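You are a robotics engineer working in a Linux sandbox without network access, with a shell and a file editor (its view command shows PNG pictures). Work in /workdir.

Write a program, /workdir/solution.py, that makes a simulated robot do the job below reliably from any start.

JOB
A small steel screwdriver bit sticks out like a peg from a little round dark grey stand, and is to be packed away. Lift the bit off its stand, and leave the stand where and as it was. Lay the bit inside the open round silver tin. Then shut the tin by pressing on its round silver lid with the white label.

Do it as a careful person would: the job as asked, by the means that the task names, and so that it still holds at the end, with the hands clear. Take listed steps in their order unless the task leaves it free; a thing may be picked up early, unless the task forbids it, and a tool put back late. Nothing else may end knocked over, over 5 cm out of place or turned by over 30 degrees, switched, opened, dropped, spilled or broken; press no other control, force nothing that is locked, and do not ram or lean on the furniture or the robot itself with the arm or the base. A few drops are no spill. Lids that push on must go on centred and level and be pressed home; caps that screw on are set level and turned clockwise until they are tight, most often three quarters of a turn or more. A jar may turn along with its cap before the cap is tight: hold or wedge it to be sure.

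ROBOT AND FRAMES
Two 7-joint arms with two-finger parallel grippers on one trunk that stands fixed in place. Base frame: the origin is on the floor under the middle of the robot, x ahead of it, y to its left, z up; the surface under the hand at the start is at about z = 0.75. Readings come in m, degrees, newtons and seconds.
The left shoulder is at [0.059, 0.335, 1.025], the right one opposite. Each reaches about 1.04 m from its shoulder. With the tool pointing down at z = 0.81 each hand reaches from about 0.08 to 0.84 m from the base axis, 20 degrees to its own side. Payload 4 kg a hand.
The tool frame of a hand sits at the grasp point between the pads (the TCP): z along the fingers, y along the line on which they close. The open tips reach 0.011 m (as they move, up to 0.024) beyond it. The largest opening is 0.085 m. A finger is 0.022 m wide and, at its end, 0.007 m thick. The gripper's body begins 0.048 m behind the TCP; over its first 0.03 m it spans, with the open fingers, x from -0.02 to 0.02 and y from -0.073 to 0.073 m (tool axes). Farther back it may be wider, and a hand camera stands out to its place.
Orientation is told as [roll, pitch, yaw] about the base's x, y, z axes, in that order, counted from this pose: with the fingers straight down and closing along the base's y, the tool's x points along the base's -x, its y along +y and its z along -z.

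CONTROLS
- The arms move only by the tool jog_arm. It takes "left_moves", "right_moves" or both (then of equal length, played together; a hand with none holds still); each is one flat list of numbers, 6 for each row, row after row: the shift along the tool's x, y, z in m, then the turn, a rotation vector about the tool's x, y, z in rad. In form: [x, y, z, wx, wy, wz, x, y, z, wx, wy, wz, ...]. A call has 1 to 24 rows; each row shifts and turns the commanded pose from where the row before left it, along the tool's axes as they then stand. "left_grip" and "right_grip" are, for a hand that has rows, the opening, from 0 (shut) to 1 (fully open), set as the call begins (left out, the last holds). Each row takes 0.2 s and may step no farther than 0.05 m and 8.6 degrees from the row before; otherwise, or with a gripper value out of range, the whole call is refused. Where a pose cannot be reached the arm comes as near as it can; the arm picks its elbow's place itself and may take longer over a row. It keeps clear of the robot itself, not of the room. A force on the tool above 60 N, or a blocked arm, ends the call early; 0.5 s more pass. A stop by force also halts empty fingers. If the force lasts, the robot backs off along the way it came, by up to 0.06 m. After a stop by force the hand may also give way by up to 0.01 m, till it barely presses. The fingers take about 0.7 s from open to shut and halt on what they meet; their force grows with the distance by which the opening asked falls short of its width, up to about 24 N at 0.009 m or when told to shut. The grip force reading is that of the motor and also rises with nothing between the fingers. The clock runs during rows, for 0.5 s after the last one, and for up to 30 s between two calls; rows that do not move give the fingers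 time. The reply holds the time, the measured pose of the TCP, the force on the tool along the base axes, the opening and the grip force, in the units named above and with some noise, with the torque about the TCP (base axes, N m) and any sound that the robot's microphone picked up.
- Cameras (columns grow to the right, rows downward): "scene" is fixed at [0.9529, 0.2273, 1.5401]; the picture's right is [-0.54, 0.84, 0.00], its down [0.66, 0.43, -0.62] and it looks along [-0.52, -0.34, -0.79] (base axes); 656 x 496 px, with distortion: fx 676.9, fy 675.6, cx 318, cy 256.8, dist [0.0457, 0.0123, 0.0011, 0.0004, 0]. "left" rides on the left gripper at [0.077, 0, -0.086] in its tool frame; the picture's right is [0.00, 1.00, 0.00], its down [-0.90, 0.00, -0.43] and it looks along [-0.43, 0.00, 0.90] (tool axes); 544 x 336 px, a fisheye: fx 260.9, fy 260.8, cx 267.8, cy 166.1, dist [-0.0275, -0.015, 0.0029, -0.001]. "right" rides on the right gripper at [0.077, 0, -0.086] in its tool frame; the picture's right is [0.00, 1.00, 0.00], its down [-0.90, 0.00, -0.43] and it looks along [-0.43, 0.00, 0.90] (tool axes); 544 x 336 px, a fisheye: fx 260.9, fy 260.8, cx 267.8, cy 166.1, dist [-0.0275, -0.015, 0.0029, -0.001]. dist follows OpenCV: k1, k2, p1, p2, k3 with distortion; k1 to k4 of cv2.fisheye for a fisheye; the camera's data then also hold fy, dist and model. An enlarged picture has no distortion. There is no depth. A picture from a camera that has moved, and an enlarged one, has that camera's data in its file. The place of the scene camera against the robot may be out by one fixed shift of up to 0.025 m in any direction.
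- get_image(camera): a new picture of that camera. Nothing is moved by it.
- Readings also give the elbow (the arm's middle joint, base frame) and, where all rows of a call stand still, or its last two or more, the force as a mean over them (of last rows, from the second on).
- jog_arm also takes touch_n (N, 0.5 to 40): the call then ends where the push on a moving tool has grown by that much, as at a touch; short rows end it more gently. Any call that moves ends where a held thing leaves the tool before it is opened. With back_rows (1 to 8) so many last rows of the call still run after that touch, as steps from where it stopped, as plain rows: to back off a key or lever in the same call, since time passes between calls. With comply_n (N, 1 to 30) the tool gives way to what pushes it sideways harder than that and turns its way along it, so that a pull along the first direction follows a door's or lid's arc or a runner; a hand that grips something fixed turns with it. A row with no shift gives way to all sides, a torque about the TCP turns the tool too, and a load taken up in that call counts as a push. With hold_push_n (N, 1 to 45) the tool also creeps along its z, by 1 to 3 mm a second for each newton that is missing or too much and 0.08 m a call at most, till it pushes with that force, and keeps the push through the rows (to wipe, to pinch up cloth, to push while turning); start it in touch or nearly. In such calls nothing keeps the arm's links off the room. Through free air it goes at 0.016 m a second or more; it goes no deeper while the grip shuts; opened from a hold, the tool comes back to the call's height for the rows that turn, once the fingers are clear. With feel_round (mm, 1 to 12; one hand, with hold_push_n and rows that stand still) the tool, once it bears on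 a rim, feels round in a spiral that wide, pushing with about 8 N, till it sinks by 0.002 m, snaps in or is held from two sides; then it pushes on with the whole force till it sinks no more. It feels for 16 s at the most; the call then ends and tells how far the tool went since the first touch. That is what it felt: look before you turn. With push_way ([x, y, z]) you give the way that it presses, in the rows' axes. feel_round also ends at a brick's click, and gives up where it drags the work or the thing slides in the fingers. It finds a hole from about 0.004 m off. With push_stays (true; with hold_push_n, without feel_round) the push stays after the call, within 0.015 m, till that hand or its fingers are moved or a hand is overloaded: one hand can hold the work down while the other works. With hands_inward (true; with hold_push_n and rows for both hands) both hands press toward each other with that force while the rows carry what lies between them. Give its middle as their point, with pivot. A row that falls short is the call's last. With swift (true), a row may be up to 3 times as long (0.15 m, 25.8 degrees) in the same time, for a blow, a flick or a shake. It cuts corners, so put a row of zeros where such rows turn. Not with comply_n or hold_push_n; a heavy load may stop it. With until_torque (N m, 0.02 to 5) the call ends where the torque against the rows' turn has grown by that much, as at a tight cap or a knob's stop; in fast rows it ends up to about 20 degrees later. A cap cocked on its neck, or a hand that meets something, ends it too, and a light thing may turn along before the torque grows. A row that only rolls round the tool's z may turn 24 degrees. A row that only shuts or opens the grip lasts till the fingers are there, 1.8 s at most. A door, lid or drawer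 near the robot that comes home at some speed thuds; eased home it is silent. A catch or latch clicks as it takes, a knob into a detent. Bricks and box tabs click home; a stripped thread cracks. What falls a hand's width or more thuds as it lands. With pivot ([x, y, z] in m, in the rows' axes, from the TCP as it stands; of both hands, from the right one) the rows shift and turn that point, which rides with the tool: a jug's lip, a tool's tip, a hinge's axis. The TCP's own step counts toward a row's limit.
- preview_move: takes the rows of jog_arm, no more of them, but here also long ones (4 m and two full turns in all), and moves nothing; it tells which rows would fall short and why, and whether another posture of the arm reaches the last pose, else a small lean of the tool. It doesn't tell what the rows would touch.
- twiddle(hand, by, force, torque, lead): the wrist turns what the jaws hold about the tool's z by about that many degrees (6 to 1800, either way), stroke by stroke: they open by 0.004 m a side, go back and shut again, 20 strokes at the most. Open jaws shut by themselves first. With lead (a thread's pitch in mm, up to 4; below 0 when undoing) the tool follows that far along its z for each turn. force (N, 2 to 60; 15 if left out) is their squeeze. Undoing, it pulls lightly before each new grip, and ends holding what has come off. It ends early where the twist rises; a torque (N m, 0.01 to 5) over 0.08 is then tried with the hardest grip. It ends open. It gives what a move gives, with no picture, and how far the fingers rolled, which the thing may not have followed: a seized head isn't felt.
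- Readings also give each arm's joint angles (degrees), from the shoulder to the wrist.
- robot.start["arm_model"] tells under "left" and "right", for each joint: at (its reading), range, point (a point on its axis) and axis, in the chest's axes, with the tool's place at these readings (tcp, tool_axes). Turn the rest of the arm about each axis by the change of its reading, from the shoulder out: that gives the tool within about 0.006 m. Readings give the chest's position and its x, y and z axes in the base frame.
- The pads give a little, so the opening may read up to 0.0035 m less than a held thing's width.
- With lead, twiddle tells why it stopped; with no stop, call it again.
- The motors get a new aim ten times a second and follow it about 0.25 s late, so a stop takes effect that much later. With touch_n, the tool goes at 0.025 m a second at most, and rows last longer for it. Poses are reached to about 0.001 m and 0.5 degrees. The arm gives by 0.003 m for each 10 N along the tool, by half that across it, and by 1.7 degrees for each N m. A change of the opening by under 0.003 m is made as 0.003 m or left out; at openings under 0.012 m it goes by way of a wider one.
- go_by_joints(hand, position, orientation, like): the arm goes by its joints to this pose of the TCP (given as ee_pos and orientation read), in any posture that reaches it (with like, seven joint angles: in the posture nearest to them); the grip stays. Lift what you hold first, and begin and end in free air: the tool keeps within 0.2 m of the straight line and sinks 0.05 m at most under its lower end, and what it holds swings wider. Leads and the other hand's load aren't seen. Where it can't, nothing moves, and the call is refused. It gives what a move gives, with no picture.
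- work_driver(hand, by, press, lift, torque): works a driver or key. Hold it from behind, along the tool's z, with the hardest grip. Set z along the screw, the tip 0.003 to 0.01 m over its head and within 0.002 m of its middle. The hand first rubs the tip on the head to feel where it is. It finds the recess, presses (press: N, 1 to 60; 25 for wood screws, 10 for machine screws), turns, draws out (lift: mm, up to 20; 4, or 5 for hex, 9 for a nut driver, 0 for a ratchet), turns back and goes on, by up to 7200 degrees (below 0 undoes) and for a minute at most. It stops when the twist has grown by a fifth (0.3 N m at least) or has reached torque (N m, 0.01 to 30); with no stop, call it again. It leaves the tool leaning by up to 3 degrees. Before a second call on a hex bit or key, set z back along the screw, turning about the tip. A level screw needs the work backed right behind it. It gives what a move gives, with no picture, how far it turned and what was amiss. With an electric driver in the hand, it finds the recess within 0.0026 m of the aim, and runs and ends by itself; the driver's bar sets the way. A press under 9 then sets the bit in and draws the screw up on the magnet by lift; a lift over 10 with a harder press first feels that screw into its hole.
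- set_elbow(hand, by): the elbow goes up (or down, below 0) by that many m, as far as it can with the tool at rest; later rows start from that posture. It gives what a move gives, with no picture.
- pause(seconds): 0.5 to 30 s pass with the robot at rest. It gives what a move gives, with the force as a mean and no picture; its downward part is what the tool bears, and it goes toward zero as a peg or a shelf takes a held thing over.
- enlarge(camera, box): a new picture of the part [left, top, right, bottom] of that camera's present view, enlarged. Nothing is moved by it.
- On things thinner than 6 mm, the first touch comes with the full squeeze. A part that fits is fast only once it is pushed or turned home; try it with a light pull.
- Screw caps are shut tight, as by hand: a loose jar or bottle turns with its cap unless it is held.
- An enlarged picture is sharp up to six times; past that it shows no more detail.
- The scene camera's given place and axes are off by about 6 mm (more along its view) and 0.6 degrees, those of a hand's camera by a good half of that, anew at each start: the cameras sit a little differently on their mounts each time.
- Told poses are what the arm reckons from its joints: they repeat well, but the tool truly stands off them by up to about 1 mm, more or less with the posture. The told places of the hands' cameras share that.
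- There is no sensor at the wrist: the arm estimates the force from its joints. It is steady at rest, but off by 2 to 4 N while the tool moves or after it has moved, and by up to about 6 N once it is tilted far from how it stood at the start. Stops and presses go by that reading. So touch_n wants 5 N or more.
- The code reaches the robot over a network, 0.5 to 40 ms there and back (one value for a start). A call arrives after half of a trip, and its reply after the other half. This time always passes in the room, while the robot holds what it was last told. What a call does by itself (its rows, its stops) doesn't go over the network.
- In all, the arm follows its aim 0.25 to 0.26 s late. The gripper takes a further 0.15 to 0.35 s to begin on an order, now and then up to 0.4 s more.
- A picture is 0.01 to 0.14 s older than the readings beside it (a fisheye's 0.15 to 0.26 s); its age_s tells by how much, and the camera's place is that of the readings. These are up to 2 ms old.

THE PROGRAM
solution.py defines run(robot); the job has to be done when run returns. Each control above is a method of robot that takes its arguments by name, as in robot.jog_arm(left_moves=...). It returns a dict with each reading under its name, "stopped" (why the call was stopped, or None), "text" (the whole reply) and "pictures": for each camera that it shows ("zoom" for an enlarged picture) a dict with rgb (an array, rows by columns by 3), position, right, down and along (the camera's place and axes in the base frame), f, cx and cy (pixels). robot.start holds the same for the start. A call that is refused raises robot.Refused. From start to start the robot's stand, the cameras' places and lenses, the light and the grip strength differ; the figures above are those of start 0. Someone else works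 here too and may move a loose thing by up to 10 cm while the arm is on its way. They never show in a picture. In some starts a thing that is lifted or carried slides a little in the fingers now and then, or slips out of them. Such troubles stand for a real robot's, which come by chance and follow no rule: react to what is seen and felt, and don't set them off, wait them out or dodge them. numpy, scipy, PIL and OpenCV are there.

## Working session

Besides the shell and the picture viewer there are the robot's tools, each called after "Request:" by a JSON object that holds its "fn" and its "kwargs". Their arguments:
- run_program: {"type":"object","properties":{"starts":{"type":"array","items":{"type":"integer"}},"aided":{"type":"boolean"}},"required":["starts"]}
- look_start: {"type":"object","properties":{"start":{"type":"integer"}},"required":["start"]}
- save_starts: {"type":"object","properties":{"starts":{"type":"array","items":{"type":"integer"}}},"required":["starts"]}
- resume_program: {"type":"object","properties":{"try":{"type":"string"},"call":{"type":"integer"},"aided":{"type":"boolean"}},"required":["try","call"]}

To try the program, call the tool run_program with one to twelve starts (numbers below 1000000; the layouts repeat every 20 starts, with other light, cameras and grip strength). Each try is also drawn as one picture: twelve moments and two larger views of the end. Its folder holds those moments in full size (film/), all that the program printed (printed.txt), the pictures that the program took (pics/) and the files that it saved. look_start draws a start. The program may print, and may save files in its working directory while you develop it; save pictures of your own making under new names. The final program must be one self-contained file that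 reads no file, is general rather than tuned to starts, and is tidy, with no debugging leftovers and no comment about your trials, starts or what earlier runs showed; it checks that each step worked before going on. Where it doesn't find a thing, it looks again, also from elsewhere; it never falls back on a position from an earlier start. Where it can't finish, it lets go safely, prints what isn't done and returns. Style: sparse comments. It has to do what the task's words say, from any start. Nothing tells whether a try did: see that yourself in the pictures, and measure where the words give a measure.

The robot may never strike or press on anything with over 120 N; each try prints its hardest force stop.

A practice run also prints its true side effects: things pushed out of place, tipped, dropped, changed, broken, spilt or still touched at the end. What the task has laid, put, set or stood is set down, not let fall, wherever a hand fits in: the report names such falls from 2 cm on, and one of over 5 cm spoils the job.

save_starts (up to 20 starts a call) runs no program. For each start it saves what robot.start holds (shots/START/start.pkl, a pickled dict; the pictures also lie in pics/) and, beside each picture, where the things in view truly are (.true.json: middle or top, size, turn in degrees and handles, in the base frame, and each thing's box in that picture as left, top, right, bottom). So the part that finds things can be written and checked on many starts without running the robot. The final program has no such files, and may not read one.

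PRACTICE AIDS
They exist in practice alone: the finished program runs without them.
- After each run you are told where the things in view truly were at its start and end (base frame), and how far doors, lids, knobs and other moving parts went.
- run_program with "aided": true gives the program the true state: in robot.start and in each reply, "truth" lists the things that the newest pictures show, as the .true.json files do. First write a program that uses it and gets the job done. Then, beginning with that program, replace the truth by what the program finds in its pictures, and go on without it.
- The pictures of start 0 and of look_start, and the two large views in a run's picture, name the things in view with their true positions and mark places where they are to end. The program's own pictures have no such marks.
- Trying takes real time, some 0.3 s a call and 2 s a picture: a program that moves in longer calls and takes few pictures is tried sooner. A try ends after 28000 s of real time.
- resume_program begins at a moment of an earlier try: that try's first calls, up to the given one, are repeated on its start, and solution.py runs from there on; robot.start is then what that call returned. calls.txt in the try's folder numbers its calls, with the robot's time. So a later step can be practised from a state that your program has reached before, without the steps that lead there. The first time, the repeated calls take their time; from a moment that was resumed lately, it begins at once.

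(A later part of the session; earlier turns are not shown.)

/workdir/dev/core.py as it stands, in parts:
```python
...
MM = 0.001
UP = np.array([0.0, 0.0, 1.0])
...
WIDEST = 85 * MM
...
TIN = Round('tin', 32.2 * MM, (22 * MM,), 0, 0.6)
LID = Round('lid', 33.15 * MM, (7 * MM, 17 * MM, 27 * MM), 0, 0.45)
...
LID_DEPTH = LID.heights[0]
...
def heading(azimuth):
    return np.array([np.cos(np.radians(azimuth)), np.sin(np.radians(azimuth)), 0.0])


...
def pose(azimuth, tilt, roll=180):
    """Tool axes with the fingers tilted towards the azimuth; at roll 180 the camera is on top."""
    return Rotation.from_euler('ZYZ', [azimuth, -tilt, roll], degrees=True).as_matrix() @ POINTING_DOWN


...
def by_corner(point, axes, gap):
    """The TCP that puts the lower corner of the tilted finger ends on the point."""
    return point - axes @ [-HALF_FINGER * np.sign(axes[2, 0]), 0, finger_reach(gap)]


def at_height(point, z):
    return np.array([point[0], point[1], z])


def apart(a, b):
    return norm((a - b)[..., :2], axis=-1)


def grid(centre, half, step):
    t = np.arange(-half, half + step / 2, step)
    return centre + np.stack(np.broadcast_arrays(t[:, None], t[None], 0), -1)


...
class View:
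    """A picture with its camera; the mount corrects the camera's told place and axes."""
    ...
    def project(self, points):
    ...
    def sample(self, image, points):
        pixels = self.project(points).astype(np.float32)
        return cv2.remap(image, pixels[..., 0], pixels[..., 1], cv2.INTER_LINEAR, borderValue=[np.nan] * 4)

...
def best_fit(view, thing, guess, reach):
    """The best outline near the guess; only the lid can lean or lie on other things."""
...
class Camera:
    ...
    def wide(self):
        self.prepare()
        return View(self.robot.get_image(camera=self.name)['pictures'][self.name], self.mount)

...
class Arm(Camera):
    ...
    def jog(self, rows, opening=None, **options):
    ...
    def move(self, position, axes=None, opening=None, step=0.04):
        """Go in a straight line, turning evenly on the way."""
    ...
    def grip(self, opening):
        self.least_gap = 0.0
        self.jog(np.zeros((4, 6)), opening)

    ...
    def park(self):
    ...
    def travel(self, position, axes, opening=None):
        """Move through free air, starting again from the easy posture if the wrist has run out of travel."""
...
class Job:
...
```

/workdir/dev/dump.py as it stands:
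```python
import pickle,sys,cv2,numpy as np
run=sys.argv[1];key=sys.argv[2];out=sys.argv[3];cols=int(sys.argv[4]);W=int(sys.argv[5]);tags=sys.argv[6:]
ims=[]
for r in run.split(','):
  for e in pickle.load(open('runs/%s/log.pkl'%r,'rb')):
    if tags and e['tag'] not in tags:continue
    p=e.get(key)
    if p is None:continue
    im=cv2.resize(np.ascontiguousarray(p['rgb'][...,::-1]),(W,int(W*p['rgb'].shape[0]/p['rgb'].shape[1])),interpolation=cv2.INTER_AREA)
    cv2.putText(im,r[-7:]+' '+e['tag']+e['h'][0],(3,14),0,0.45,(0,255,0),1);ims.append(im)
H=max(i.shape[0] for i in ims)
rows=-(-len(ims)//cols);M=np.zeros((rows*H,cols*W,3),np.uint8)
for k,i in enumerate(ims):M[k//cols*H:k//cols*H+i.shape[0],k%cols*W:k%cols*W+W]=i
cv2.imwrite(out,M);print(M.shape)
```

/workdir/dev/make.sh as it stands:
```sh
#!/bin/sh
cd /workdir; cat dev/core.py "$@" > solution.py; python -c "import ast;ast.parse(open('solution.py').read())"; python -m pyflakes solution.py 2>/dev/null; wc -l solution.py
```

```bash
cd /workdir && cat dev/lidgrasp_exp.py; ls runs/019_start3 runs/019_start3/film | head -40; cat runs/019_start3/calls.txt | sed -n 72,78p | cut -c1-400; for r in runs/00[6-8]*; do echo $r; cut -c1-220 $r/printed.txt | head -30; done
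```

```text
import numpy as np, cv2, pickle
from scipy.spatial.transform import Rotation as Rot
def fprint(*a):
    with open('say.txt','a') as f:print(*a,file=f)
R0=np.diag([-1.,1,-1])
def pose(az,tilt=0,roll=0):
    return Rot.from_euler('ZYZ',[az,-tilt,roll],degrees=True).as_matrix()@R0
class B:
    def __init__(s,robot):
        s.r=robot; s.last=robot.start; s.truth={}
        s.note(robot.start); s.cmd={h:s.at(h) for h in ('left','right')}
    def note(s,r):
        if 'left_ee_pos' in r: s.last=r
        tr=r.get('truth')
        if tr:
            for t in (tr['things'] if isinstance(tr,dict) else tr): s.truth[t['name']]=t
        return r
    def at(s,h):
        return np.array(s.last[h+'_ee_pos']),Rot.from_euler('xyz',s.last[h+'_orientation'],degrees=True).as_matrix()@R0
    def rows(s,h,p,R,step=0.04,turn=8):
        p0,Ra=s.cmd[h]; R=Ra if R is None else R
        w=Rot.from_matrix(Ra.T@R).as_rotvec()
        n=int(max(1,np.ceil(np.linalg.norm(p-p0)/step),np.ceil(np.degrees(np.linalg.norm(w))/turn)))
        out=[]
        for i in range(n):
            Ri=Ra@Rot.from_rotvec(w*i/n).as_matrix()
            out.append(np.r_[Ri.T@(p-p0)/n,w/n])
        return out
    def go(s,h,p,R=None,grip=None,step=0.04,turn=8,show=False,**kw):
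        p=np.array(p,float)
        rows=s.rows(h,p,R,step,turn)
        for i in range(0,len(rows),24):
            a={h+'_moves':[float(v) for v in np.ravel(rows[i:i+24])]}
            if grip is not None:a[h+'_grip']=grip
            r=s.note(s.r.jog_arm(**a,**kw))
            if r['stopped']:break
        s.cmd[h]=s.at(h) if r['stopped'] else (p,s.cmd[h][1] if R is None else R)
        s.say(h,r,'go %s'%p.round(4))
        if show: print(r['text'])
        return r
    def joints(s,h,p,R,like):
        o=Rot.from_matrix(R@R0).as_euler('xyz',degrees=True)
        r=s.note(s.r.go_by_joints(hand=h,position=[float(v) for v in p],orientation=[float(v) for v in o],like=like))
        s.cmd[h]=(np.array(p),R); s.say(h,r,'joints %s %s'%(np.round(p,4),o.round(1)))
    def say(s,h,r,tag=''):
        heard=[l for l in r['text'].split('\n') if l.startswith('heard')]
        if heard or r['stopped']:print(tag,h,r['clock'],r[h+'_force'],r[h+'_finger_gap'],heard,r['stopped'])
        fprint(tag,h,r['clock'],r[h+'_ee_pos'],r[h+'_orientation'],'F',r[h+'_force'],'gap',r[h+'_finger_gap'],r[h+'_grasp_force'],'q',r[h+'_joint angles'],r['stopped'],list(r.get('pictures',{})),[l for l in r['text'].split('\n') if not l.startswith(('left','right','chest','clock','stopped'))])
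    def grip(s,h,g,n=1):
        r=s.note(s.r.jog_arm(**{h+'_moves':[0.]*6*n,h+'_grip':g})); s.say(h,r,'grip'); return r
    def img(s,c):
        return s.note(s.r.get_image(camera=c))['pictures'][c]
    def zoom(s,c,pic,P,half):
        u=project(pic,np.array(P))[0]
        H,W=pic['rgb'].shape[:2]
        hy=half*H/W
        u=np.clip(u,[half,hy],[W-half,H-hy])
        r=s.note(s.r.enlarge(camera=c,box=[int(u[0]-half),int(u[1]-hy),int(u[0]+half),int(u[1]+hy)]))
        return r['pictures']['zoom']
def project(pic,P):
    d=np.atleast_2d(P)-pic['position']
    c=np.stack([d@pic['right'],d@pic['down'],d@pic['along']],-1)
    x,y=c[...,0]/c[...,2],c[...,1]/c[...,2]
    k=pic.get('dist')
    if k is not None and pic.get('model')=='fisheye':
        r=np.hypot(c[...,0],c[...,1])+1e-12;t=np.arctan2(r,c[...,2])
        s=t*(1+k[0]*t**2+k[1]*t**4+k[2]*t**6+k[3]*t**8)/r
        x,y=c[...,0]*s,c[...,1]*s
    elif k is not None:
        r2=x*x+y*y;s=1+k[0]*r2+k[1]*r2**2+k[4]*r2**3
        x,y=x*s+2*k[2]*x*y+k[3]*(r2+2*x*x),y*s+k[2]*(r2+2*y*y)+2*k[3]*x*y
    return np.stack([pic['f']*x+pic['cx'],pic.get('fy',pic['f'])*y+pic['cy']],-1)
def tip(g):
    return 0.011+np.sqrt(0.0571**2-(0.0375-(0.085-g)/2)**2)-0.0435
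def fine(b,h,p,R,**kw):
    b.go(h,p,R,**kw)
    for i in range(2):
        if np.linalg.norm(b.at(h)[0]-p)<0.0004:break
        b.go(h,p,R)
def tr(b,*names):
    for n in names:
        t=b.truth[n];fprint('   TRUE',n,t['centre'],t['yaw'],t['tilt'],t['foot_top_z'])

def corner(P,R,g):
    return np.array(P)-0.011*np.sign(-R[2,0])*R[:,0]-R[:,2]*tip(g)
SH={'left':np.array([.059,.335]),'right':np.array([.059,-.335])}
def radial(h,P):
    d=np.array(P[:2])-SH[h];return np.degrees(np.arctan2(d[1],d[0]))
def u(a):return np.array([np.cos(np.radians(a)),np.sin(np.radians(a)),0])
LOG=[]
def run(robot):
    try: job(robot)
    finally: pickle.dump(LOG,open('log.pkl','wb'))
def job(robot):
    b=B(robot);h='left'
    C=lambda n:np.array(b.truth[n]['centre'])
    L=C('tin lid')
    b.joints(h,L+[0,0,0.15],pose(-75,25,180),[20,60,-25,60,20,45,0])
    for az,tilt,off,z,g in [(-75,25,1.5,0.7515,58),(-75,25,4,0.7505,58),(-75,12,6,0.7505,58),(-75,0,11,0.7508,58),(-75,12,6,0.7515,58),(-68,12,6,0.7505,58),(-82,12,6,0.7505,58),(-82,25,4,0.7505,58),(-68,25,4,0.7505,58),(-75,12,6,0.7505,0)]:
        R=pose(az,tilt,180);L=C('tin lid')
        P=np.r_[L[:2],z]-off*0.001*u(az);G=P-0.011*(-R[:,0])-R[:,2]*tip(0.068)
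        b.go(h,G+[0,0,0.02],R,grip=1)
        b.go(h,G,R,step=0.004);p0=b.at(h)[0];f0=np.array(b.last['left_force'])
        b.grip(h,g/85);p1=b.at(h)[0];f1=np.array(b.last['left_force']);gap=b.last['left_finger_gap']
        b.go(h,G+[0,0,0.015],R,step=0.004);b.img(h);p,Rr=b.at(h);t=b.truth['tin lid']
        print(az,tilt,off,z,g,'dz0 %.1f rise %.1f dF %.1f gap %.1f %.1f'%((p0[2]-G[2])*1e3,(p1-p0)[2]*1e3,(f1-f0)[2],gap*1e3,b.last['left_finger_gap']*1e3),'lid dz %.1f'%((t['centre'][2]-0.754-(p[2]-p1[2]))*1e3),t['tilt'],t['foot_top_z'])
        b.go(h,G+[0,0,0.001],R,step=0.004);b.grip(h,1);b.go(h,G+[0,0,0.02],R);b.img(h)
runs/019_start3:
calls.txt
film
film.png
log.pkl
pics
printed.txt
say.txt
solution.py

runs/019_start3/film:
00_0s.png
01_12s.png
02_22s.png
03_33s.png
04_45s.png
05_57s.png
06_76s.png
07_87s.png
08_101s.png
09_112s.png
10_133s.png
11_148s.png
72 65.4 s enlarge
73 65.4 s preview_move
74 67.5 s jog_arm
75 69.3 s jog_arm
76 69.3 s preview_move
77 71.1 s jog_arm
78 71.1 s preview_move
runs/006_start1
Traceback (most recent call last):
  File "solution.py", line 85, in run
    T=np.array(b.truth['spares tin']['centre']);L=np.array(b.truth['tin lid']['centre'])
                                                           ~~~~~~~^^^^^^^^^^^
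KeyError: 'tin lid'
runs/007_start1
go [ 0.7827 -0.0546  0.9034] left 40.5 [0.783, -0.0544, 0.9042] [0.0, 63.0, 133.2] F [1.8, -1.8, 1.8] gap 0.0449 0.1 q [-2.0, 62.8, -41.3, 79.4, 23.9, -8.5, 20.0] None [] []
joints [0.58 0.25 0.95] [ 0.  0. 90.] left 45.2 [0.5799, 0.2499, 0.9504] [0.1, 0.0, 90.2] F [1.8, 0.1, -0.7] gap 0.0449 0.0 q [-6.9, 36.8, -27.6, 76.9, 17.1, 70.5, 68.1] None [] []
go [ 0.7493 -0.0762  0.8235] right 47.7 [0.7494, -0.0767, 0.8241] [28.1, -0.1, -59.8] F [-1.0, 0.3, -0.5] gap 0.0027 32.2 q [-4.6, 63.3, -50.0, 71.3, 61.1, 40.2, 64.6] None [] []
go [0.6609 0.0166 0.8186] right 50.2 [0.6612, 0.0162, 0.819] [-0.3, -22.0, 10.1] F [0.2, 1.1, -0.8] gap 0.0027 32.1 q [10.6, 62.9, -52.3, 72.3, 71.4, 56.8, 114.6] None [] []
   TRUE spares tin [0.68, 0.02, 0.761] -90.0 0 [0.75, 0.772]
   TRUE cross bit [0.682, 0.02, 0.798] 69.0 62 [0.79, 0.807]
go [0.6609 0.0166 0.7846] right 52.2 [0.6606, 0.0166, 0.7847] [-0.2, -22.0, 10.0] F [0.1, 1.8, -0.7] gap 0.0027 32.8 q [10.7, 65.7, -51.2, 73.3, 74.6, 54.4, 111.7] None [] []
   TRUE spares tin [0.68, 0.02, 0.761] -90.0 0 [0.75, 0.772]
   TRUE cross bit [0.682, 0.02, 0.764] 69.0 62 [0.755, 0.773]
go [0.6609 0.0166 0.7816] right 53.5 [0.6607, 0.0165, 0.781] [-0.2, -22.0, 9.9] F [0.5, 1.5, -0.9] gap 0.0027 32.3 q [10.8, 66.0, -51.0, 73.4, 74.9, 54.1, 111.4] None [] []
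   TRUE spares tin [0.68, 0.02, 0.761] -90.0 0 [0.75, 0.772]
   TRUE cross bit [0.682, 0.02, 0.76] 68.0 62 [0.752, 0.769]
go [0.6609 0.0166 0.7796] right 54.7 [0.6609, 0.0167, 0.7803] [-0.2, -22.1, 9.9] F [0.3, 1.2, 0.8] gap 0.0027 32.5 q [10.9, 66.0, -50.8, 73.5, 75.0, 53.9, 111.2] None [] []
   TRUE spares tin [0.68, 0.02, 0.761] -90.0 0 [0.75, 0.772]
   TRUE cross bit [0.682, 0.02, 0.76] 68.0 62 [0.751, 0.768]
go [0.6609 0.0166 0.7776] right 55.8 [0.6608, 0.0169, 0.7799] [-0.2, -22.2, 9.9] F [-0.3, 1.0, 2.0] gap 0.0027 32.4 q [10.9, 66.0, -50.8, 73.6, 75.1, 53.8, 111.0] None [] []
   TRUE spares tin [0.68, 0.02, 0.761] -90.0 0 [0.75, 0.772]
   TRUE cross bit [0.682, 0.02, 0.76] 67.0 64 [0.751, 0.768]
go [0.6609 0.0166 0.7756] right 56.9 [0.6609, 0.0172, 0.7783] [-0.1, -22.1, 10.0] F [-0.4, 1.9, 2.6] gap 0.0027 33.1 q [10.9, 66.2, -50.8, 73.5, 75.1, 53.7, 111.2] None [] []
   TRUE spares tin [0.68, 0.02, 0.761] -90.0 0 [0.75, 0.772]
   TRUE cross bit [0.682, 0.021, 0.759] 67.0 70 [0.751, 0.766]
grip right 58.7 [0.6614, 0.0175, 0.7786] [-0.1, -22.1, 10.0] F [1.1, 1.7, 2.9] gap 0.0129 0.0 q [10.9, 66.2, -50.7, 73.4, 75.2, 53.7, 111.2] None [] []
   TRUE spares tin [0.679, 0.02, 0.761] -90.0 0 [0.75, 0.772]
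   TRUE cross bit [0.679, 0.017, 0.754] -79.0 90 [0.751, 0.757]
go [0.6609 0.0166 0.8486] right 60.8 [0.6604, 0.0164, 0.8493] [-0.1, -22.0, 9.9] F [0.1, 0.8, -1.3] gap 0.0129 0.0 q [9.8, 61.3, -55.2, 71.1, 70.1, 60.1, 116.5] None [] []
grip right 62.5 [0.6605, 0.0165, 0.8493] [-0.1, -22.0, 9.9] F [0.2, 0.9, -1.1] gap 0.0 30.1 q [9.8, 61.3, -55.1, 71.1, 70.1, 60.1, 116.5] None [] []
grip right 64.7 [0.6605, 0.0165, 0.8493] [-0.1, -22.0, 9.9] F [0.2, 0.8, -1.1] gap 0.0853 0.0 q [9.8, 61.3, -55.1, 71.1, 70.1, 60.1, 116.5] None [] []
   TRUE spares tin [0.677, 0.019, 0.761] -90.0 0 [0.75, 0.772]
   TRUE cross bit [0.678, 0.016, 0.754] -79.0 90 [0.751, 0.757]
go [ 0.5  -0.25  0.95] right 67.0 [0.4998, -0.2504, 0.9507] [0.1, -0.4, 0.4] F [0.3, 0.1, 0.6] gap 0.0853 0.0 q [-30.6, 43.3, -72.1, 93.4, 42.6, 75.0, 131.9] None [] []
runs/008_start1
   TRUE tin lid [0.677, 0.019, 0.782] -90.0 0 [0.778, 0.786]
   TRUE spares tin [0.677, 0.019, 0.761] -90.0 0 [0.75, 0.772]
OFFSET (0.001, 0)
go [0.6771 0.0189 0.7965] left 78.7 [0.6769, 0.0184, 0.7961] [0.2, 0.0, 90.2] F [0.7, 0.4, -1.0] gap 0.0673 32.6 q [21.0, 69.0, -21.4, 37.0, 20.4, 76.5, 55.8] None [] []
   TRUE tin lid [0.677, 0.018, 0.781] -90.0 0 [0.778, 0.785]
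   TRUE spares tin [0.677, 0.019, 0.761] -90.0 0 [0.75, 0.772]
go [0.6771 0.0189 0.7875] left 81.2 [0.6772, 0.0185, 0.7868] [0.2, 0.0, 90.2] F [1.2, -0.2, 0.7] gap 0.0673 32.2 q [20.9, 69.6, -21.3, 37.3, 20.5, 75.6, 55.7] None [] []
   TRUE tin lid [0.678, 0.019, 0.772] -90.0 0 [0.768, 0.776]
   TRUE spares tin [0.678, 0.019, 0.761] -90.0 0 [0.75, 0.772]
go [0.6771 0.0189 0.7825] left 82.9 [0.6778, 0.0182, 0.7856] [0.1, 0.1, 90.2] F [1.9, -0.8, 4.8] gap 0.0673 32.1 q [20.9, 69.7, -21.3, 37.4, 20.5, 75.3, 55.7] None [] []
   TRUE tin lid [0.678, 0.019, 0.771] -90.0 0 [0.767, 0.775]
   TRUE spares tin [0.678, 0.019, 0.761] -90.0 0 [0.75, 0.772]
go [0.6771 0.0189 0.7965] left 85.0 [0.6769, 0.0189, 0.7966] [0.2, 0.0, 90.2] F [-0.2, 1.0, -2.4] gap 0.0673 32.2 q [20.9, 68.9, -21.3, 37.1, 20.3, 76.5, 55.8] None [] []
   TRUE tin lid [0.677, 0.019, 0.782] -90.0 0 [0.778, 0.786]
   TRUE spares tin [0.677, 0.019, 0.761] -90.0 0 [0.75, 0.772]
OFFSET (0, 0.0015)
go [0.6769 0.0204 0.7965] left 85.8 [0.6766, 0.0207, 0.7966] [0.2, 0.0, 90.2] F [0.1, 0.6, -0.5] gap 0.0673 32.6 q [20.8, 68.8, -21.3, 37.4, 20.3, 76.3, 55.9] None [] []
   TRUE tin lid [0.677, 0.021, 0.782] -90.0 0 [0.778, 0.786]
   TRUE spares tin [0.677, 0.019, 0.761] -90.0 0 [0.75, 0.772]
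go [0.6769 0.0204 0.7875] left 88.3 [0.6771, 0.0199, 0.7903] [0.2, 0.3, 90.2] F [0.4, -0.2, 4.3] gap 0.0673 32.6 q [20.6, 69.2, -21.4, 37.8, 20.2, 75.4, 55.9] None [] []
   TRUE tin lid [0.678, 0.02, 0.776] -90.0 0 [0.771, 0.78]
   TRUE spares tin [0.677, 0.019, 0.761] -90.0 1 [0.75, 0.773]
go [0.6769 0.0204 0.7825] left 90.0 [0.6773, 0.0192, 0.7892] [0.0, 0.5, 90.1] F [-0.1, 0.7, 8.6] gap 0.0673 33.4 q [20.5, 69.0, -21.4, 38.3, 20.2, 74.7, 55.9] None [] []
   TRUE tin lid [0.678, 0.019, 0.775] -90.0 3 [0.769, 0.78]
   TRUE spares tin [0.677, 0.018, 0.762] -90.0 2 [0.749, 0.775]
go [0.6769 0.0204 0.7965] left 92.2 [0.677, 0.0201, 0.7961] [-0.1, 0.0, 90.2] F [1.0, -0.2, -0.3] gap 0.0673 32.7 q [20.8, 68.5, -21.2, 38.1, 20.3, 75.6, 55.7] None [] []
   TRUE tin lid [0.677, 0.02, 0.782] -90.0 3 [0.776, 0.787]
   TRUE spares tin [0.677, 0.019, 0.761] -90.0 0 [0.75, 0.772]
OFFSET (-0.002, 0)
go [0.675  0.0191 0.7965] left 92.9 [0.6747, 0.0192, 0.7961] [-0.1, 0.0, 90.2] F [0.7, 1.8, -0.9] gap 0.0673 32.6 q [20.9, 68.2, -21.2, 38.8, 20.3, 75.2, 55.4] None [] []
```

```bash
cd /workdir && sed -n 56,74p runs/019_start3/say.txt | sed -e 's/ q \[[^]]*\]//' | cut -c1-200; sed -n 83,104p runs/019_start3/say.txt | sed -e 's/ q \[[^]]*\]//' | cut -c1-200; grep -h solve_mount runs/019_start3/say.txt runs/018_start3/say.txt runs/018_start0/say.txt | sed 's/.*= //'
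```

```text
  #79 jog l 72.2 [0.5374, 0.0819, 0.8044] [-0.3, 25.0, 123.7] F [-0.4, 0.0, -1.7] gap 0.0644 
< measure . left tin [0.5784 0.0197 0.7724] = Fit([0.5783 0.0195 0.7724] lean [0. 0.] share 1.00) 0.0s pic 21
  #83 jog l 75.6 [0.5782, 0.0203, 0.8053] [-0.3, 25.0, 123.7] F [-1.0, -1.0, -1.5] gap 0.0644 
< measure . left lid [0.5784 0.0209 0.7904] 0.008 = Fit([0.58   0.0171 0.7869] lean [ 0.6 -1.1] share 0.85) 0.3s pic 22
  #87 jog l 78.0 [0.5773, 0.0247, 0.8006] [-0.3, 25.0, 123.7] F [-0.6, -1.9, -1.3] gap 0.0644 
  #89 jog l 79.5 [0.5761, 0.0245, 0.7997] [-0.3, 25.0, 123.7] F [-0.7, -1.3, -1.4] gap 0.0644 
  #91 jog l 80.3 [0.5764, 0.0246, 0.7998] [-0.3, 25.0, 123.7] F [-0.8, -1.3, -1.3] gap 0.0644 
  #93 jog l 81.0 [0.5768, 0.0232, 0.7996] [-0.3, 25.0, 123.7] F [-1.3, -1.0, -1.7] gap 0.0644 
  #95 jog l 81.8 [0.5772, 0.0244, 0.7997] [-0.3, 25.0, 123.7] F [-1.3, -1.1, -1.8] gap 0.0644 
  #97 jog l 82.9 [0.5764, 0.0239, 0.7967] [-0.3, 25.0, 123.7] F [-1.2, -0.2, -0.9] gap 0.0572 stopped in row 4 (left hand): the held thing left the tool; the commanded pose is now the measured one
  #98 jog l 84.8 [0.5764, 0.0238, 0.7967] [-0.3, 25.0, 123.7] F [-1.1, -0.3, -1.4] gap 0.0852 
  #100 jog l 85.8 [0.5765, 0.0244, 0.8307] [-0.3, 25.0, 123.7] F [0.3, -1.5, -2.2] gap 0.0852 
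  #102 jog l 87.2 [0.5512, 0.0376, 0.8504] [0.2, 25.1, 149.1] F [-1.0, -1.5, -1.8] gap 0.0852 
< measure . left lid [0.5784 0.0209 0.7904] = Fit([0.5787 0.0192 0.7763] lean [0. 0.] share 1.00) 0.0s pic 23
  #106 jog l 90.4 [0.5289, 0.049, 0.8261] [0.4, 49.9, 148.9] F [1.0, -2.1, -1.5] gap 0.0852 
< measure . left lid [0.5787 0.0192 0.7763] = Fit([0.5776 0.0194 0.7761] lean [0. 0.] share 1.00) 0.0s pic 24
< examine_lid . = Fit([0.5782 0.0193 0.7748] lean [-0.8  1.1] share 1.00) 0.1s pic 24
< lid_rise . Fit([0.5782 0.0193 0.7748] lean [-0.8  1.1] share 1.00) = 0.0032345363986999247 0.0s pic 24
> pick_lid . Fit([0.5782 0.0193 0.7748] lean [-0.8  1.1] share 1.00)
> set_lid . [-0.0003  0.0019  0.    ]
  #125 jog l 105.4 [0.5364, 0.0821, 0.8044] [0.0, 25.0, 123.6] F [0.1, -1.8, -0.7] gap 0.0672 
< measure . left tin [0.5783 0.0195 0.7724] = Fit([0.5788 0.0183 0.7724] lean [0. 0.] share 1.00) 0.0s pic 27
  #129 jog l 108.0 [0.5794, 0.0202, 0.8041] [-0.1, 24.9, 123.6] F [-0.9, -1.1, -1.0] gap 0.0672 
< measure . left lid [0.5785 0.0202 0.7904] 0.008 = Fit([0.5803 0.0203 0.789 ] lean [3.8 1.6] share 0.93) 0.3s pic 28
  #133 jog l 110.5 [0.5768, 0.0196, 0.7998] [0.0, 25.0, 123.6] F [0.5, -1.8, 0.2] gap 0.0672 
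  #135 jog l 111.2 [0.5775, 0.0213, 0.8001] [-0.1, 25.0, 123.6] F [0.2, -2.2, -0.5] gap 0.0672 
  #137 jog l 112.0 [0.577, 0.0197, 0.7999] [-0.1, 25.0, 123.6] F [0.6, -1.4, -0.4] gap 0.0672 
  #139 jog l 112.7 [0.5786, 0.0209, 0.8] [-0.1, 25.0, 123.6] F [0.2, -1.8, -0.5] gap 0.0672 
  #141 jog l 113.5 [0.5774, 0.0204, 0.7997] [-0.1, 24.9, 123.6] F [0.7, -1.9, -0.1] gap 0.0672 
  #143 jog l 114.9 [0.5775, 0.0201, 0.7962] [-0.1, 25.1, 123.6] F [0.4, -1.3, 2.7] gap 0.0564 stopped in row 6 (left hand): the held thing left the tool; the commanded pose is now the measured one
  #144 jog l 116.8 [0.5776, 0.0201, 0.7963] [-0.1, 25.1, 123.6] F [0.3, -1.5, 0.2] gap 0.0852 
  #146 jog l 117.8 [0.5771, 0.0203, 0.8306] [-0.1, 25.0, 123.6] F [-0.1, -1.1, -2.4] gap 0.0852 
  #148 jog l 119.1 [0.5516, 0.037, 0.8501] [0.2, 25.1, 148.9] F [0.5, -2.2, -1.7] gap 0.0852 
< measure . left lid [0.5785 0.0202 0.7904] = Fit([0.5755 0.013  0.776 ] lean [0. 0.] share 1.00) 0.0s pic 29
  #152 jog l 120.9 [0.548, 0.0308, 0.8346] [0.1, 25.0, 148.0] F [-0.9, -1.1, -0.2] gap 0.0852 
< measure . left lid [0.5755 0.013  0.776 ] = Fit([0.5754 0.0129 0.7758] lean [0. 0.] share 1.00) 0.0s pic 30
  #156 jog l 125.0 [0.5249, 0.0439, 0.8258] [0.1, 49.9, 148.1] F [0.5, -2.7, -2.6] gap 0.0852 
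< measure . left lid [0.5754 0.0129 0.7758] = Fit([0.5745 0.0132 0.7759] lean [0. 0.] share 1.00) 0.0s pic 31
< examine_lid . = Fit([0.575  0.0131 0.7748] lean [-0.7  0.9] share 1.00) 0.1s pic 31
< lid_rise . Fit([0.575  0.0131 0.7748] lean [-0.7  0.9] share 1.00) = 0.0030900031496248134 0.0s pic 31
> pick_lid . Fit([0.575  0.0131 0.7748] lean [-0.7  0.9] share 1.00)
[[ 0.0007  0.001  -0.0037 -0.0024 -0.0023  0.0015], [0.5777 0.0199 0.7724], 5.886462358285393e-05] 0.0s pic 14
[[ 0.0014  0.0009 -0.0033 -0.0033 -0.0059  0.0041], [0.5777 0.02   0.7723], 9.862330461572664e-05] 0.0s pic 14
[[ 0.0028  0.0008  0.0023 -0.0018  0.0032 -0.0095], [0.5795 0.0197 0.7736], 0.00015384034523901544] 0.0s pic 14
```

```bash
cd /workdir && python - <<'E'
import pickle
L=pickle.load(open('runs/019_start3/log.pkl','rb'))
for i,e in enumerate(L):
    t=e['truth'].get('tin lid')
    if i>=17: print(i,e['tag'],e['h'],t and (t['centre'],t['tilt'],t['foot_top_z'],t.get('size')))
E
python dev/dump.py 019_start3 zoom /tmp/m.png 3 480 72 81 85 118 127 131
```

```text
17 58 left ([0.54, 0.13, 0.754], 0, [0.75, 0.758], [0.069, 0.067, 0.008])
18 62 left ([0.54, 0.13, 0.754], 0, [0.75, 0.758], [0.069, 0.067, 0.008])
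19 66 left ([0.54, 0.13, 0.754], 0, [0.75, 0.758], [0.069, 0.067, 0.008])
20 72 left ([0.54, 0.13, 0.754], 0, [0.75, 0.758], [0.069, 0.067, 0.008])
21 81 left ([0.54, 0.079, 0.782], 0, [0.777, 0.786], [0.069, 0.067, 0.008])
22 85 left ([0.581, 0.017, 0.782], 0, [0.778, 0.787], [0.069, 0.067, 0.008])
23 104 left ([0.581, 0.019, 0.771], 0, [0.767, 0.775], [0.069, 0.067, 0.008])
24 108 left ([0.581, 0.019, 0.771], 0, [0.767, 0.775], [0.069, 0.067, 0.008])
25 112 left ([0.581, 0.019, 0.771], 0, [0.767, 0.775], [0.069, 0.067, 0.008])
26 118 left ([0.581, 0.019, 0.771], 0, [0.767, 0.775], [0.069, 0.067, 0.008])
27 127 left ([0.539, 0.081, 0.785], 3, [0.778, 0.791], [0.069, 0.067, 0.008])
28 131 left ([0.582, 0.02, 0.785], 3, [0.778, 0.791], [0.069, 0.067, 0.008])
29 150 left ([0.578, 0.013, 0.771], 0, [0.767, 0.775], [0.069, 0.067, 0.008])
30 154 left ([0.578, 0.013, 0.771], 0, [0.767, 0.775], [0.069, 0.067, 0.008])
31 158 left ([0.578, 0.013, 0.771], 0, [0.767, 0.775], [0.069, 0.067, 0.008])
32 162 left ([0.578, 0.013, 0.771], 0, [0.767, 0.775], [0.069, 0.067, 0.008])
33 168 left ([0.578, 0.013, 0.771], 0, [0.767, 0.775], [0.069, 0.067, 0.008])
(960, 1440, 3)
```

View /tmp/m.png

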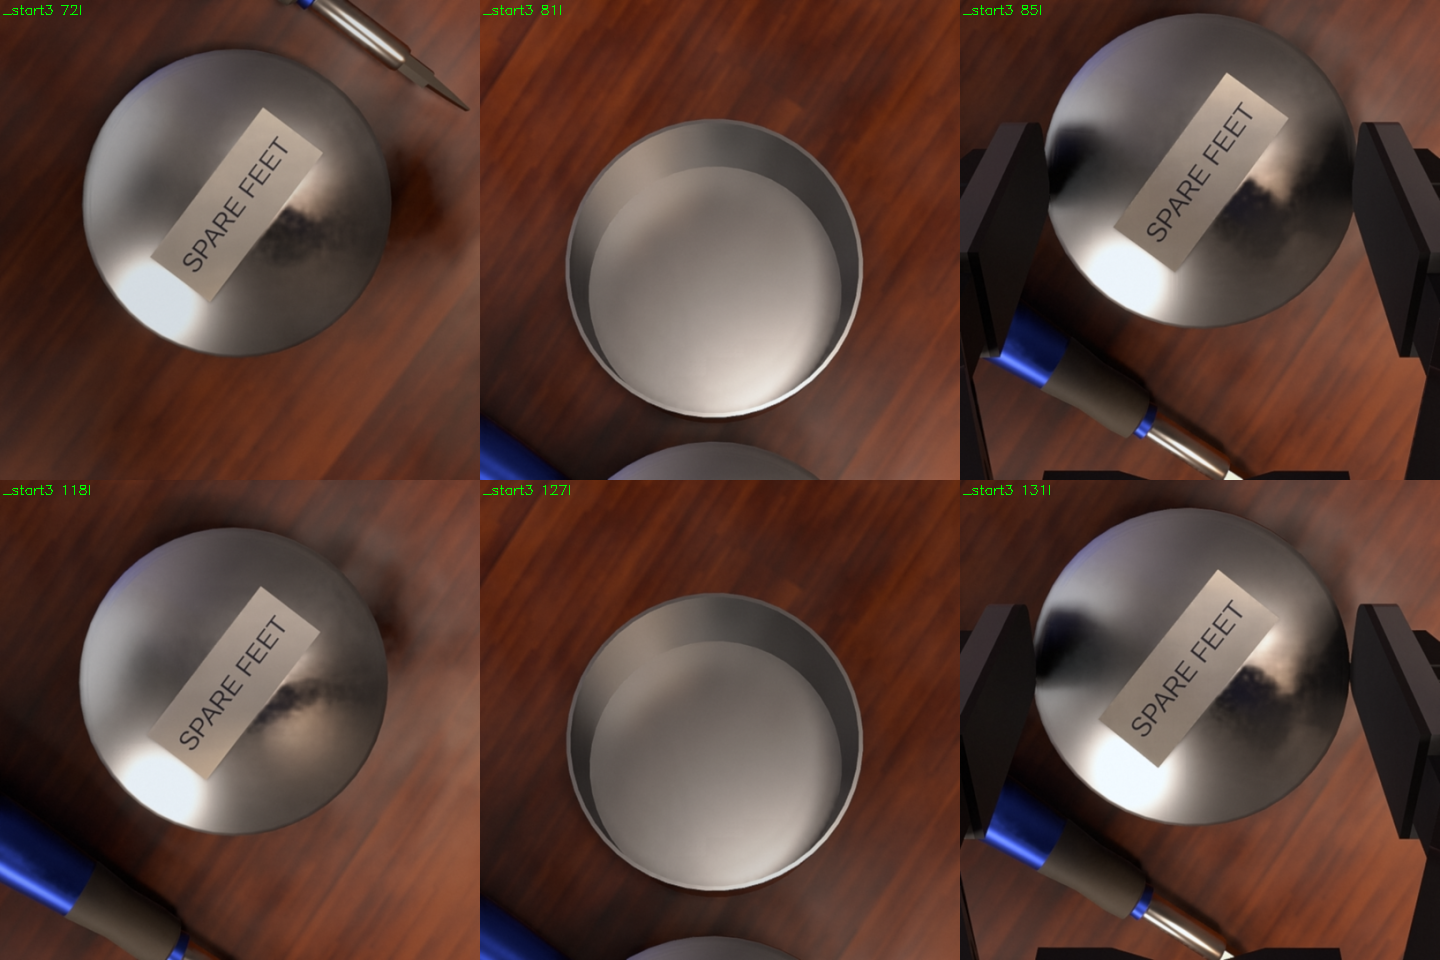

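```bash
cd /workdir && cat > dev/t_grasp.py <<'E'

# ---- lid grasp sweep
def job_run(self):
    arm=self.left
    arm.grip(WIDEST); arm.park()
    self.scene.wide()
    rng=np.random.default_rng(1)
    for name,tilt,back,stages in SETS:
        out=[]
        for az in (-53,-57,-61,-65,-69,-73):
            arm.wide()
            c=at_height(np.array(TRUTH['tin lid']['centre']),0.7504+LID_DEPTH)+np.array([-0.0018,0,0])
            axes=pose(az,tilt)
            p=by_corner(c-(LID_DEPTH-MM)*UP-back*MM*heading(az),axes,67*MM)
            arm.travel(p+0.025*UP,axes,WIDEST)
            arm.move(p,step=6*MM)
            z0=arm.position[2];f0=arm.force[2]
            for s in stages: arm.jog(np.zeros(6),s*MM)
            out.append('%.1f/%.0f/%.1f'%((arm.position[2]-z0)*1e3,arm.force[2]-f0,arm.gap*1e3))
            arm.grip(WIDEST)
            arm.move(p+0.025*UP)
        print(name,tilt,back,stages,' '.join(out),TRUTH['tin lid']['centre'],TRUTH['tin lid']['yaw'])
SETS=[('A',25,2.5,(58,)),('B',25,2.5,(73,64)),('C',25,2.5,(63,)),('D',25,0,(58,)),('E',15,4,(58,)),('F',15,4,(73,63)),('G',25,2.5,(73,58))]
Job.run=job_run
E
dev/make.sh dev/hooks.py dev/t_grasp.py
```

```text
1020 solution.py
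```

Request:
{"fn": "run_program", "kwargs": {"starts": [3,0], "aided": true}}

```text
start 3: the program ran to its end; ended at 350 s after 446 calls; force stops 0; side effects: none; picture: runs/020_start3/film.png
truly, at the start (base frame, m): bit stand middle [0.775, -0.15, 0.758], turned -90.0 degrees; spares tin middle [0.58, 0.02, 0.761], turned -90.0 degrees; tin lid middle [0.54, 0.13, 0.754], turned -90.0 degrees; lens cap middle [0.733, 0.267, 0.822], turned -78.0 degrees; focus ring middle [0.742, 0.269, 0.822], turned to 20.0 degrees (shut 0.0, open 120.0); precision screwdriver middle [0.59, 0.084, 0.757], turned 83.0 degrees; tilt foot middle [0.776, 0.344, 0.857], turned -78.0 degrees; video lead plug middle [0.72, -0.321, 0.755], turned 0.0 degrees; rubber foot middle [0.83, 0.255, 0.868], turned -78.0 degrees; cross-head screwdriver middle [0.404, -0.5, 0.761], turned -90.0 degrees
truly, at the end (base frame, m): bit stand middle [0.775, -0.15, 0.758], turned -90.0 degrees; cross bit middle [0.775, -0.15, 0.771], turned -90.0 degrees; spares tin middle [0.58, 0.02, 0.761], turned -90.0 degrees; tin lid middle [0.557, 0.098, 0.754], turned -88.0 degrees; flat bit middle [0.532, 0.047, 0.755], turned 102.0 degrees; precision screwdriver middle [0.593, 0.069, 0.757], turned 102.0 degrees; lens cap middle [0.733, 0.267, 0.822], turned -78.0 degrees; focus ring middle [0.742, 0.269, 0.822], turned to 20.0 degrees (shut 0.0, open 120.0); rubber foot middle [0.83, 0.255, 0.868], turned -78.0 degrees; outer pliers handle middle [0.879, 0.085, 0.756], turned to -0.0 degrees (shut 0.0, open 172.0); inner pliers handle middle [0.885, 0.098, 0.756], turned to -0.0 degrees (shut 0.0, open 172.0); tilt foot middle [0.776, 0.344, 0.857], turned -78.0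 degrees; mounting screw middle [0.851, -0.072, 0.758], turned -86.0 degrees; mounting screw middle [0.843, -0.091, 0.758], turned 49.0 degrees; pliers jaw middle [0.904, 0.086, 0.756], turned to 0.0 degrees (shut 0.0, open 25.0); mounting screw middle [0.869, -0.08, 0.758], turned -130.0 degrees
truly, parts that move: focus ring turns from 0 (shut) to 120 (open) degrees: 20 at the start, 20 to 20 on the way, 20 at the end; outer pliers handle turns from 0 (shut) to 172 (open) degrees: -0 at the start, -0 to -0 on the way, -0 at the end; inner pliers handle turns from 0 (shut) to 172 (open) degrees: -0 at the start, -0 to -0 on the way, -0 at the end; pliers jaw turns from 0 (shut) to 25 (open) degrees: 0 at the start, 0 to 0 on the way, 0 at the end
A 25 2.5 (58,) 4.2/6/64.8 1.7/1/67.6 0.1/-1/67.2 1.1/-0/67.2 0.4/0/67.6 2.4/3/66.4 [0.539, 0.123, 0.754] -89.0
B 25 2.5 (73, 64) 2.9/2/65.6 1.6/2/66.8 0.0/0/67.2 0.4/-1/67.2 2.4/2/66.0 1.9/4/65.6 [0.545, 0.12, 0.754] -91.0
C 25 2.5 (63,) 4.0/0/58.8 0.4/2/68.0 0.1/0/67.6 0.1/0/67.6 0.4/-0/68.0 1.4/2/68.0 [0.542, 0.115, 0.754] -90.0
D 25 0 (58,) 4.3/6/66.4 0.1/0/67.6 0.0/0/67.2 0.3/1/67.6 1.7/1/67.6 5.0/8/56.4 [0.553, 0.116, 0.754] -88.0
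E 15 4 (58,) 5.8/-0/66.8 0.3/1/68.0 0.6/1/67.2 0.2/0/67.6 1.7/0/67.6 1.7/2/68.0 [0.554, 0.112, 0.754] -91.0
F 15 4 (73, 63) 2.6/5/65.2 0.2/0/68.0 0.2/0/67.6 0.1/0/67.2 0.1/0/68.0 1.2/2/68.0 [0.555, 0.106, 0.754] -91.0
G 25 2.5 (73, 58) 3.3/5/64.8 5.2/9/58.0 0.2/0/67.2 0.3/0/67.2 6.1/7/58.0 2.6/3/66.0 [0.557, 0.098, 0.754] -88.0
The bit lies in the tin and the lid is pressed home.

start 0: the program ran to its end; ended at 336 s after 446 calls; force stops 0; side effects: none; picture: runs/020_start0/film.png
truly, at the start (base frame, m): bit stand middle [0.775, -0.15, 0.758], turned -90.0 degrees; cross bit middle [0.775, -0.15, 0.771], turned -90.0 degrees; spares tin middle [0.58, 0.02, 0.761], turned -90.0 degrees; tin lid middle [0.54, 0.13, 0.754], turned -90.0 degrees; flat bit middle [0.525, 0.084, 0.755], turned 83.0 degrees; lens cap middle [0.733, 0.267, 0.822], turned -78.0 degrees; precision screwdriver middle [0.59, 0.084, 0.757], turned 83.0 degrees; focus ring middle [0.742, 0.269, 0.822], turned to 20.0 degrees (shut 0.0, open 120.0); tilt foot middle [0.776, 0.344, 0.857], turned -78.0 degrees; video lead plug middle [0.72, -0.321, 0.755], turned 0.0 degrees; cross-head screwdriver middle [0.404, -0.5, 0.761], turned -90.0 degrees; projector middle [0.867, 0.38, 0.81], turned -78.0 degrees
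truly, at the end (base frame, m): bit stand middle [0.775, -0.15, 0.758], turned -90.0 degrees; cross bit middle [0.775, -0.15, 0.771], turned -90.0 degrees; spares tin middle [0.58, 0.02, 0.761], turned -90.0 degrees; tin lid middle [0.499, 0.1, 0.754], turned -93.0 degrees; flat bit middle [0.526, 0.07, 0.755], turned 91.0 degrees; precision screwdriver middle [0.59, 0.079, 0.757], turned 91.0 degrees; lens cap middle [0.733, 0.267, 0.822], turned -78.0 degrees; focus ring middle [0.742, 0.269, 0.822], turned to 20.0 degrees (shut 0.0, open 120.0); tilt foot middle [0.776, 0.344, 0.857], turned -78.0 degrees; video lead plug middle [0.72, -0.321, 0.755], turned 0.0 degrees; outer pliers handle middle [0.879, 0.085, 0.756], turned to -0.0 degrees (shut 0.0, open 172.0); inner pliers handle middle [0.885, 0.098, 0.756], turned to -0.0 degrees (shut 0.0, open 172.0); mounting screw middle [0.843, -0.091, 0.758], turned 49.0 degrees; mounting screw middle [0.851, -0.072, 0.758], turned -86.0 degrees; mounting screw middle [0.869, -0.08, 0.758], turned -130.0 degrees; cross-head screwdriver middle [0.404, -0.5, 0.761], turned -90.0 degrees
truly, parts that move: focus ring turns from 0 (shut) to 120 (open) degrees: 20 at the start, 20 to 20 on the way, 20 at the end; outer pliers handle turns from 0 (shut) to 172 (open) degrees: -0 at the start, -0 to -0 on the way, -0 at the end; inner pliers handle turns from 0 (shut) to 172 (open) degrees: -0 at the start, -0 to -0 on the way, -0 at the end; pliers jaw turns from 0 (shut) to 25 (open) degrees: 0 at the start, 0 to 0 on the way, 0 at the end
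A 25 2.5 (58,) 0.3/0/68.6 0.2/0/67.9 0.3/-0/67.5 0.0/-0/67.1 0.3/-0/67.9 0.9/2/67.9 [0.534, 0.124, 0.754] -91.0
B 25 2.5 (73, 64) 2.2/1/66.3 2.1/2/66.3 0.3/0/67.5 0.2/0/67.1 0.0/0/67.1 0.1/0/67.5 [0.529, 0.118, 0.754] -94.0
C 25 2.5 (63,) 1.8/2/66.3 2.7/5/65.5 1.3/2/66.7 0.4/0/66.7 0.1/0/66.7 1.0/3/66.3 [0.523, 0.114, 0.754] -93.0
D 25 0 (58,) 0.9/1/66.3 0.6/2/66.7 0.5/-1/66.3 0.3/0/65.9 0.2/-0/65.9 3.3/-0/58.1 [0.518, 0.111, 0.754] -94.0
E 15 4 (58,) 0.3/0/68.6 0.1/0/68.6 0.3/0/68.3 0.1/1/67.5 0.1/0/67.5 0.2/1/68.3 [0.511, 0.107, 0.754] -93.0
F 15 4 (73, 63) 0.1/-0/68.6 0.9/-1/68.6 0.3/2/68.3 0.4/1/67.5 0.2/2/67.5 0.6/-0/67.9 [0.505, 0.104, 0.754] -94.0
G 25 2.5 (73, 58) 0.9/1/67.9 1.3/2/67.9 0.3/1/67.9 0.1/1/67.1 0.3/-1/67.1 0.5/-1/67.5 [0.499, 0.1, 0.754] -93.0
The bit lies in the tin and the lid is pressed home.
```

```bash
cd /workdir && cat > dev/t_label.py <<'E'
import pickle,glob,sys
sys.path.insert(0,'dev')
from core import *
def stat(fit):
    g=grid(np.zeros(3),24*MM,0.25*MM)
    rgb=np.nan_to_num(fit.view.sample(fit.view.rgb,fit.centre+g))
    grey=cv2.GaussianBlur(np.log(rgb.mean(2)+10),(0,0),0.7)
    m=(cv2.morphologyEx(grey,cv2.MORPH_BLACKHAT,np.ones((5,5)))>0.1)
    m&=norm(g,axis=2)<24*MM
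    return m[16:-16,16:-16].mean(), norm(np.median(g[m],0))*1e3 if m.any() else 99
res={'lid':[],'tin':[],'tinbit':[]}
for r in sorted(glob.glob('runs/01[6-9]_*')):
    for e in pickle.load(open(r+'/log.pkl','rb')):
        p=e['zoom']
        if p.get('model')=='fisheye' or e['h']=='scene' or p['rgb'].shape[0]!=p['rgb'].shape[1]: continue
        v=View(p,np.zeros(6));T=e['truth']
        if 'tin lid' not in T or 'spares tin' not in T: continue
        L=np.array(T['tin lid']['centre'])+[0,0,.004];N=np.array(T['spares tin']['centre'])+[0,0,.011]
        c=np.array(p['rgb'].shape[:2])/2
        dl,dn=norm(v.project(L)-c),norm(v.project(N)-c)
        if apart(L,N)<0.03: dn=1e9
        if min(dl,dn)>c[0]*0.3: continue
        kind='lid' if dl<dn else 'tin'
        f=best_fit(v,LID if kind=='lid' else TIN,L if kind=='lid' else N,12*MM)
        if not f: continue
        if kind=='tin' and 'cross bit' in T and apart(np.array(T['cross bit']['centre']),N)<0.03: kind='tinbit'
        res[kind].append((*stat(f),r[5:],e['tag']))
for k,v in res.items():
    a=np.array([x[:2] for x in v]);print(k,len(v),'share',np.percentile(a[:,0],[0,2,10,50,90,98,100]).round(3),'off',np.percentile(a[:,1],[0,10,50,90,98,100]).round(1))
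print(sorted(res['lid'])[:6]);print(sorted(res['lid'],key=lambda x:-x[1])[:6]);print(sorted(res['tinbit'])[-6:])
E
time python dev/t_label.py; grep -l "slipped\|dropped" runs/*/printed.txt; grep -h "left the tool" runs/01[0-9]*/say.txt | sed -e 's/ q \[[^]]*\]//' | cut -c1-150 | head -30
```

```text
lid 196 share [0.032 0.041 0.044 0.047 0.049 0.052 0.057] off [0.2 1.1 1.8 2.7 3.3 4.9]
tin 182 share [0.    0.    0.    0.    0.    0.002 0.002] off [ 4.9 17.2 61.5 99.  99.  99. ]
tinbit 35 share [0.001 0.001 0.007 0.021 0.025 0.027 0.027] off [ 4.6  5.7 11.  17.1 18.1 18.8]
[(np.float64(0.03205894834304232), np.float64(0.35355339059327406), '017_start22', '217'), (np.float64(0.03329346861617993), np.float64(0.35355339059324464), '017_start31', '225'), (np.float64(0.03340920489178658), np.float64(3.2882366094914555), '017_start30', '251'), (np.float64(0.036341190540488406), np.float64(3.691205765058325), '017_start25', '214'), (np.float64(0.04104779908182555), np.float64(1.566245510767738), '017_start30', '247'), (np.float64(0.042050846803749854), np.float64(1.566245510767738), '017_start25', '210')]
[(np.float64(0.04725897920604915), np.float64(4.924428900898067), '018_start2', '262'), (np.float64(0.04914933837429111), np.float64(4.000000000000024), '018_start3', '253'), (np.float64(0.036341190540488406), np.float64(3.691205765058325), '017_start25', '214'), (np.float64(0.05215848154006404), np.float64(3.4323825544365225), '018_start2', '136'), (np.float64(0.045330041279271635), np.float64(3.335416016031611), '018_start2', '203'), (np.float64(0.03340920489178658), np.float64(3.2882366094914555), '017_start30', '251')]
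[(np.float64(0.024728984221287758), np.float64(11.543396380615233), '017_start22', '138'), (np.float64(0.02492187801396551), np.float64(8.782084035125179), '016_start21', '150'), (np.float64(0.025230508082249914), np.float64(11.25277743492693), '017_start25', '135'), (np.float64(0.025384823116392115), np.float64(9.801147891956356), '017_start24', '138'), (np.float64(0.026773658423671926), np.float64(4.868585523537586), '017_start30', '180'), (np.float64(0.027005130974885227), np.float64(7.850159234053822), '017_start26', '139')]
runs/017_start30/printed.txt
runs/019_start2/printed.txt
runs/019_start3/printed.txt
go [ 0.7666 -0.06    0.8167] right 92.0 [0.7672, -0.0591, 0.8171] [28.2, -0.1, -62.3] F [-0.3, 0.6, -0.3] gap 0.0 30.5 stopped in row 9 (right hand): 
go [ 0.7162 -0.0111  0.8167] right 89.7 [0.7381, -0.0318, 0.8171] [27.1, 10.0, -68.1] F [1.6, -1.5, 1.0] gap 0.0 19.5 stopped in row 9 (right hand): t
go [ 0.6663 -0.0609  0.8167] right 91.5 [0.6665, -0.0607, 0.8176] [28.1, -0.2, -57.4] F [1.9, -0.7, 1.5] gap 0.0 29.4 stopped in row 10 (right hand): 
go [ 0.7666 -0.06    0.8167] right 89.1 [0.7791, -0.0713, 0.8172] [27.6, 5.6, -68.3] F [-0.9, -2.2, 0.1] gap 0.0 26.9 stopped in row 9 (right hand): t
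go [0.677  0.0164 0.7855] left 126.3 [0.68, 0.0174, 0.7976] [0.2, 24.9, 127.8] F [0.9, 0.9, 1.3] gap 0.058 0.0 stopped in row 1 (left hand): the held 
go [0.6297 0.0713 0.8119] left 152.6 [0.63, 0.0714, 0.8096] [-0.1, 24.9, 130.3] F [-0.7, 0.3, -0.4] gap 0.0125 0.1 stopped in row 9 (left hand): the h
  #122 jog r 126.2 [0.6924, -0.0063, 0.8131] [11.1, -22.0, -13.7] F [-0.1, -1.3, -0.5] gap 0.0 stopped in row 8 (right hand): the held thing left the 
  #97 jog l 82.9 [0.5764, 0.0239, 0.7967] [-0.3, 25.0, 123.7] F [-1.2, -0.2, -0.9] gap 0.0572 stopped in row 4 (left hand): the held thing left the to
  #143 jog l 114.9 [0.5775, 0.0201, 0.7962] [-0.1, 25.1, 123.6] F [0.4, -1.3, 2.7] gap 0.0564 stopped in row 6 (left hand): the held thing left the to
  #173 jog l 139.2 [0.5755, 0.0135, 0.8023] [0.2, 24.7, 123.2] F [0.8, -1.7, -2.8] gap 0.0584 stopped in row 3 (left hand): the held thing left the to
real	0m25.315s
user	0m24.278s
sys	0m0.769s
```

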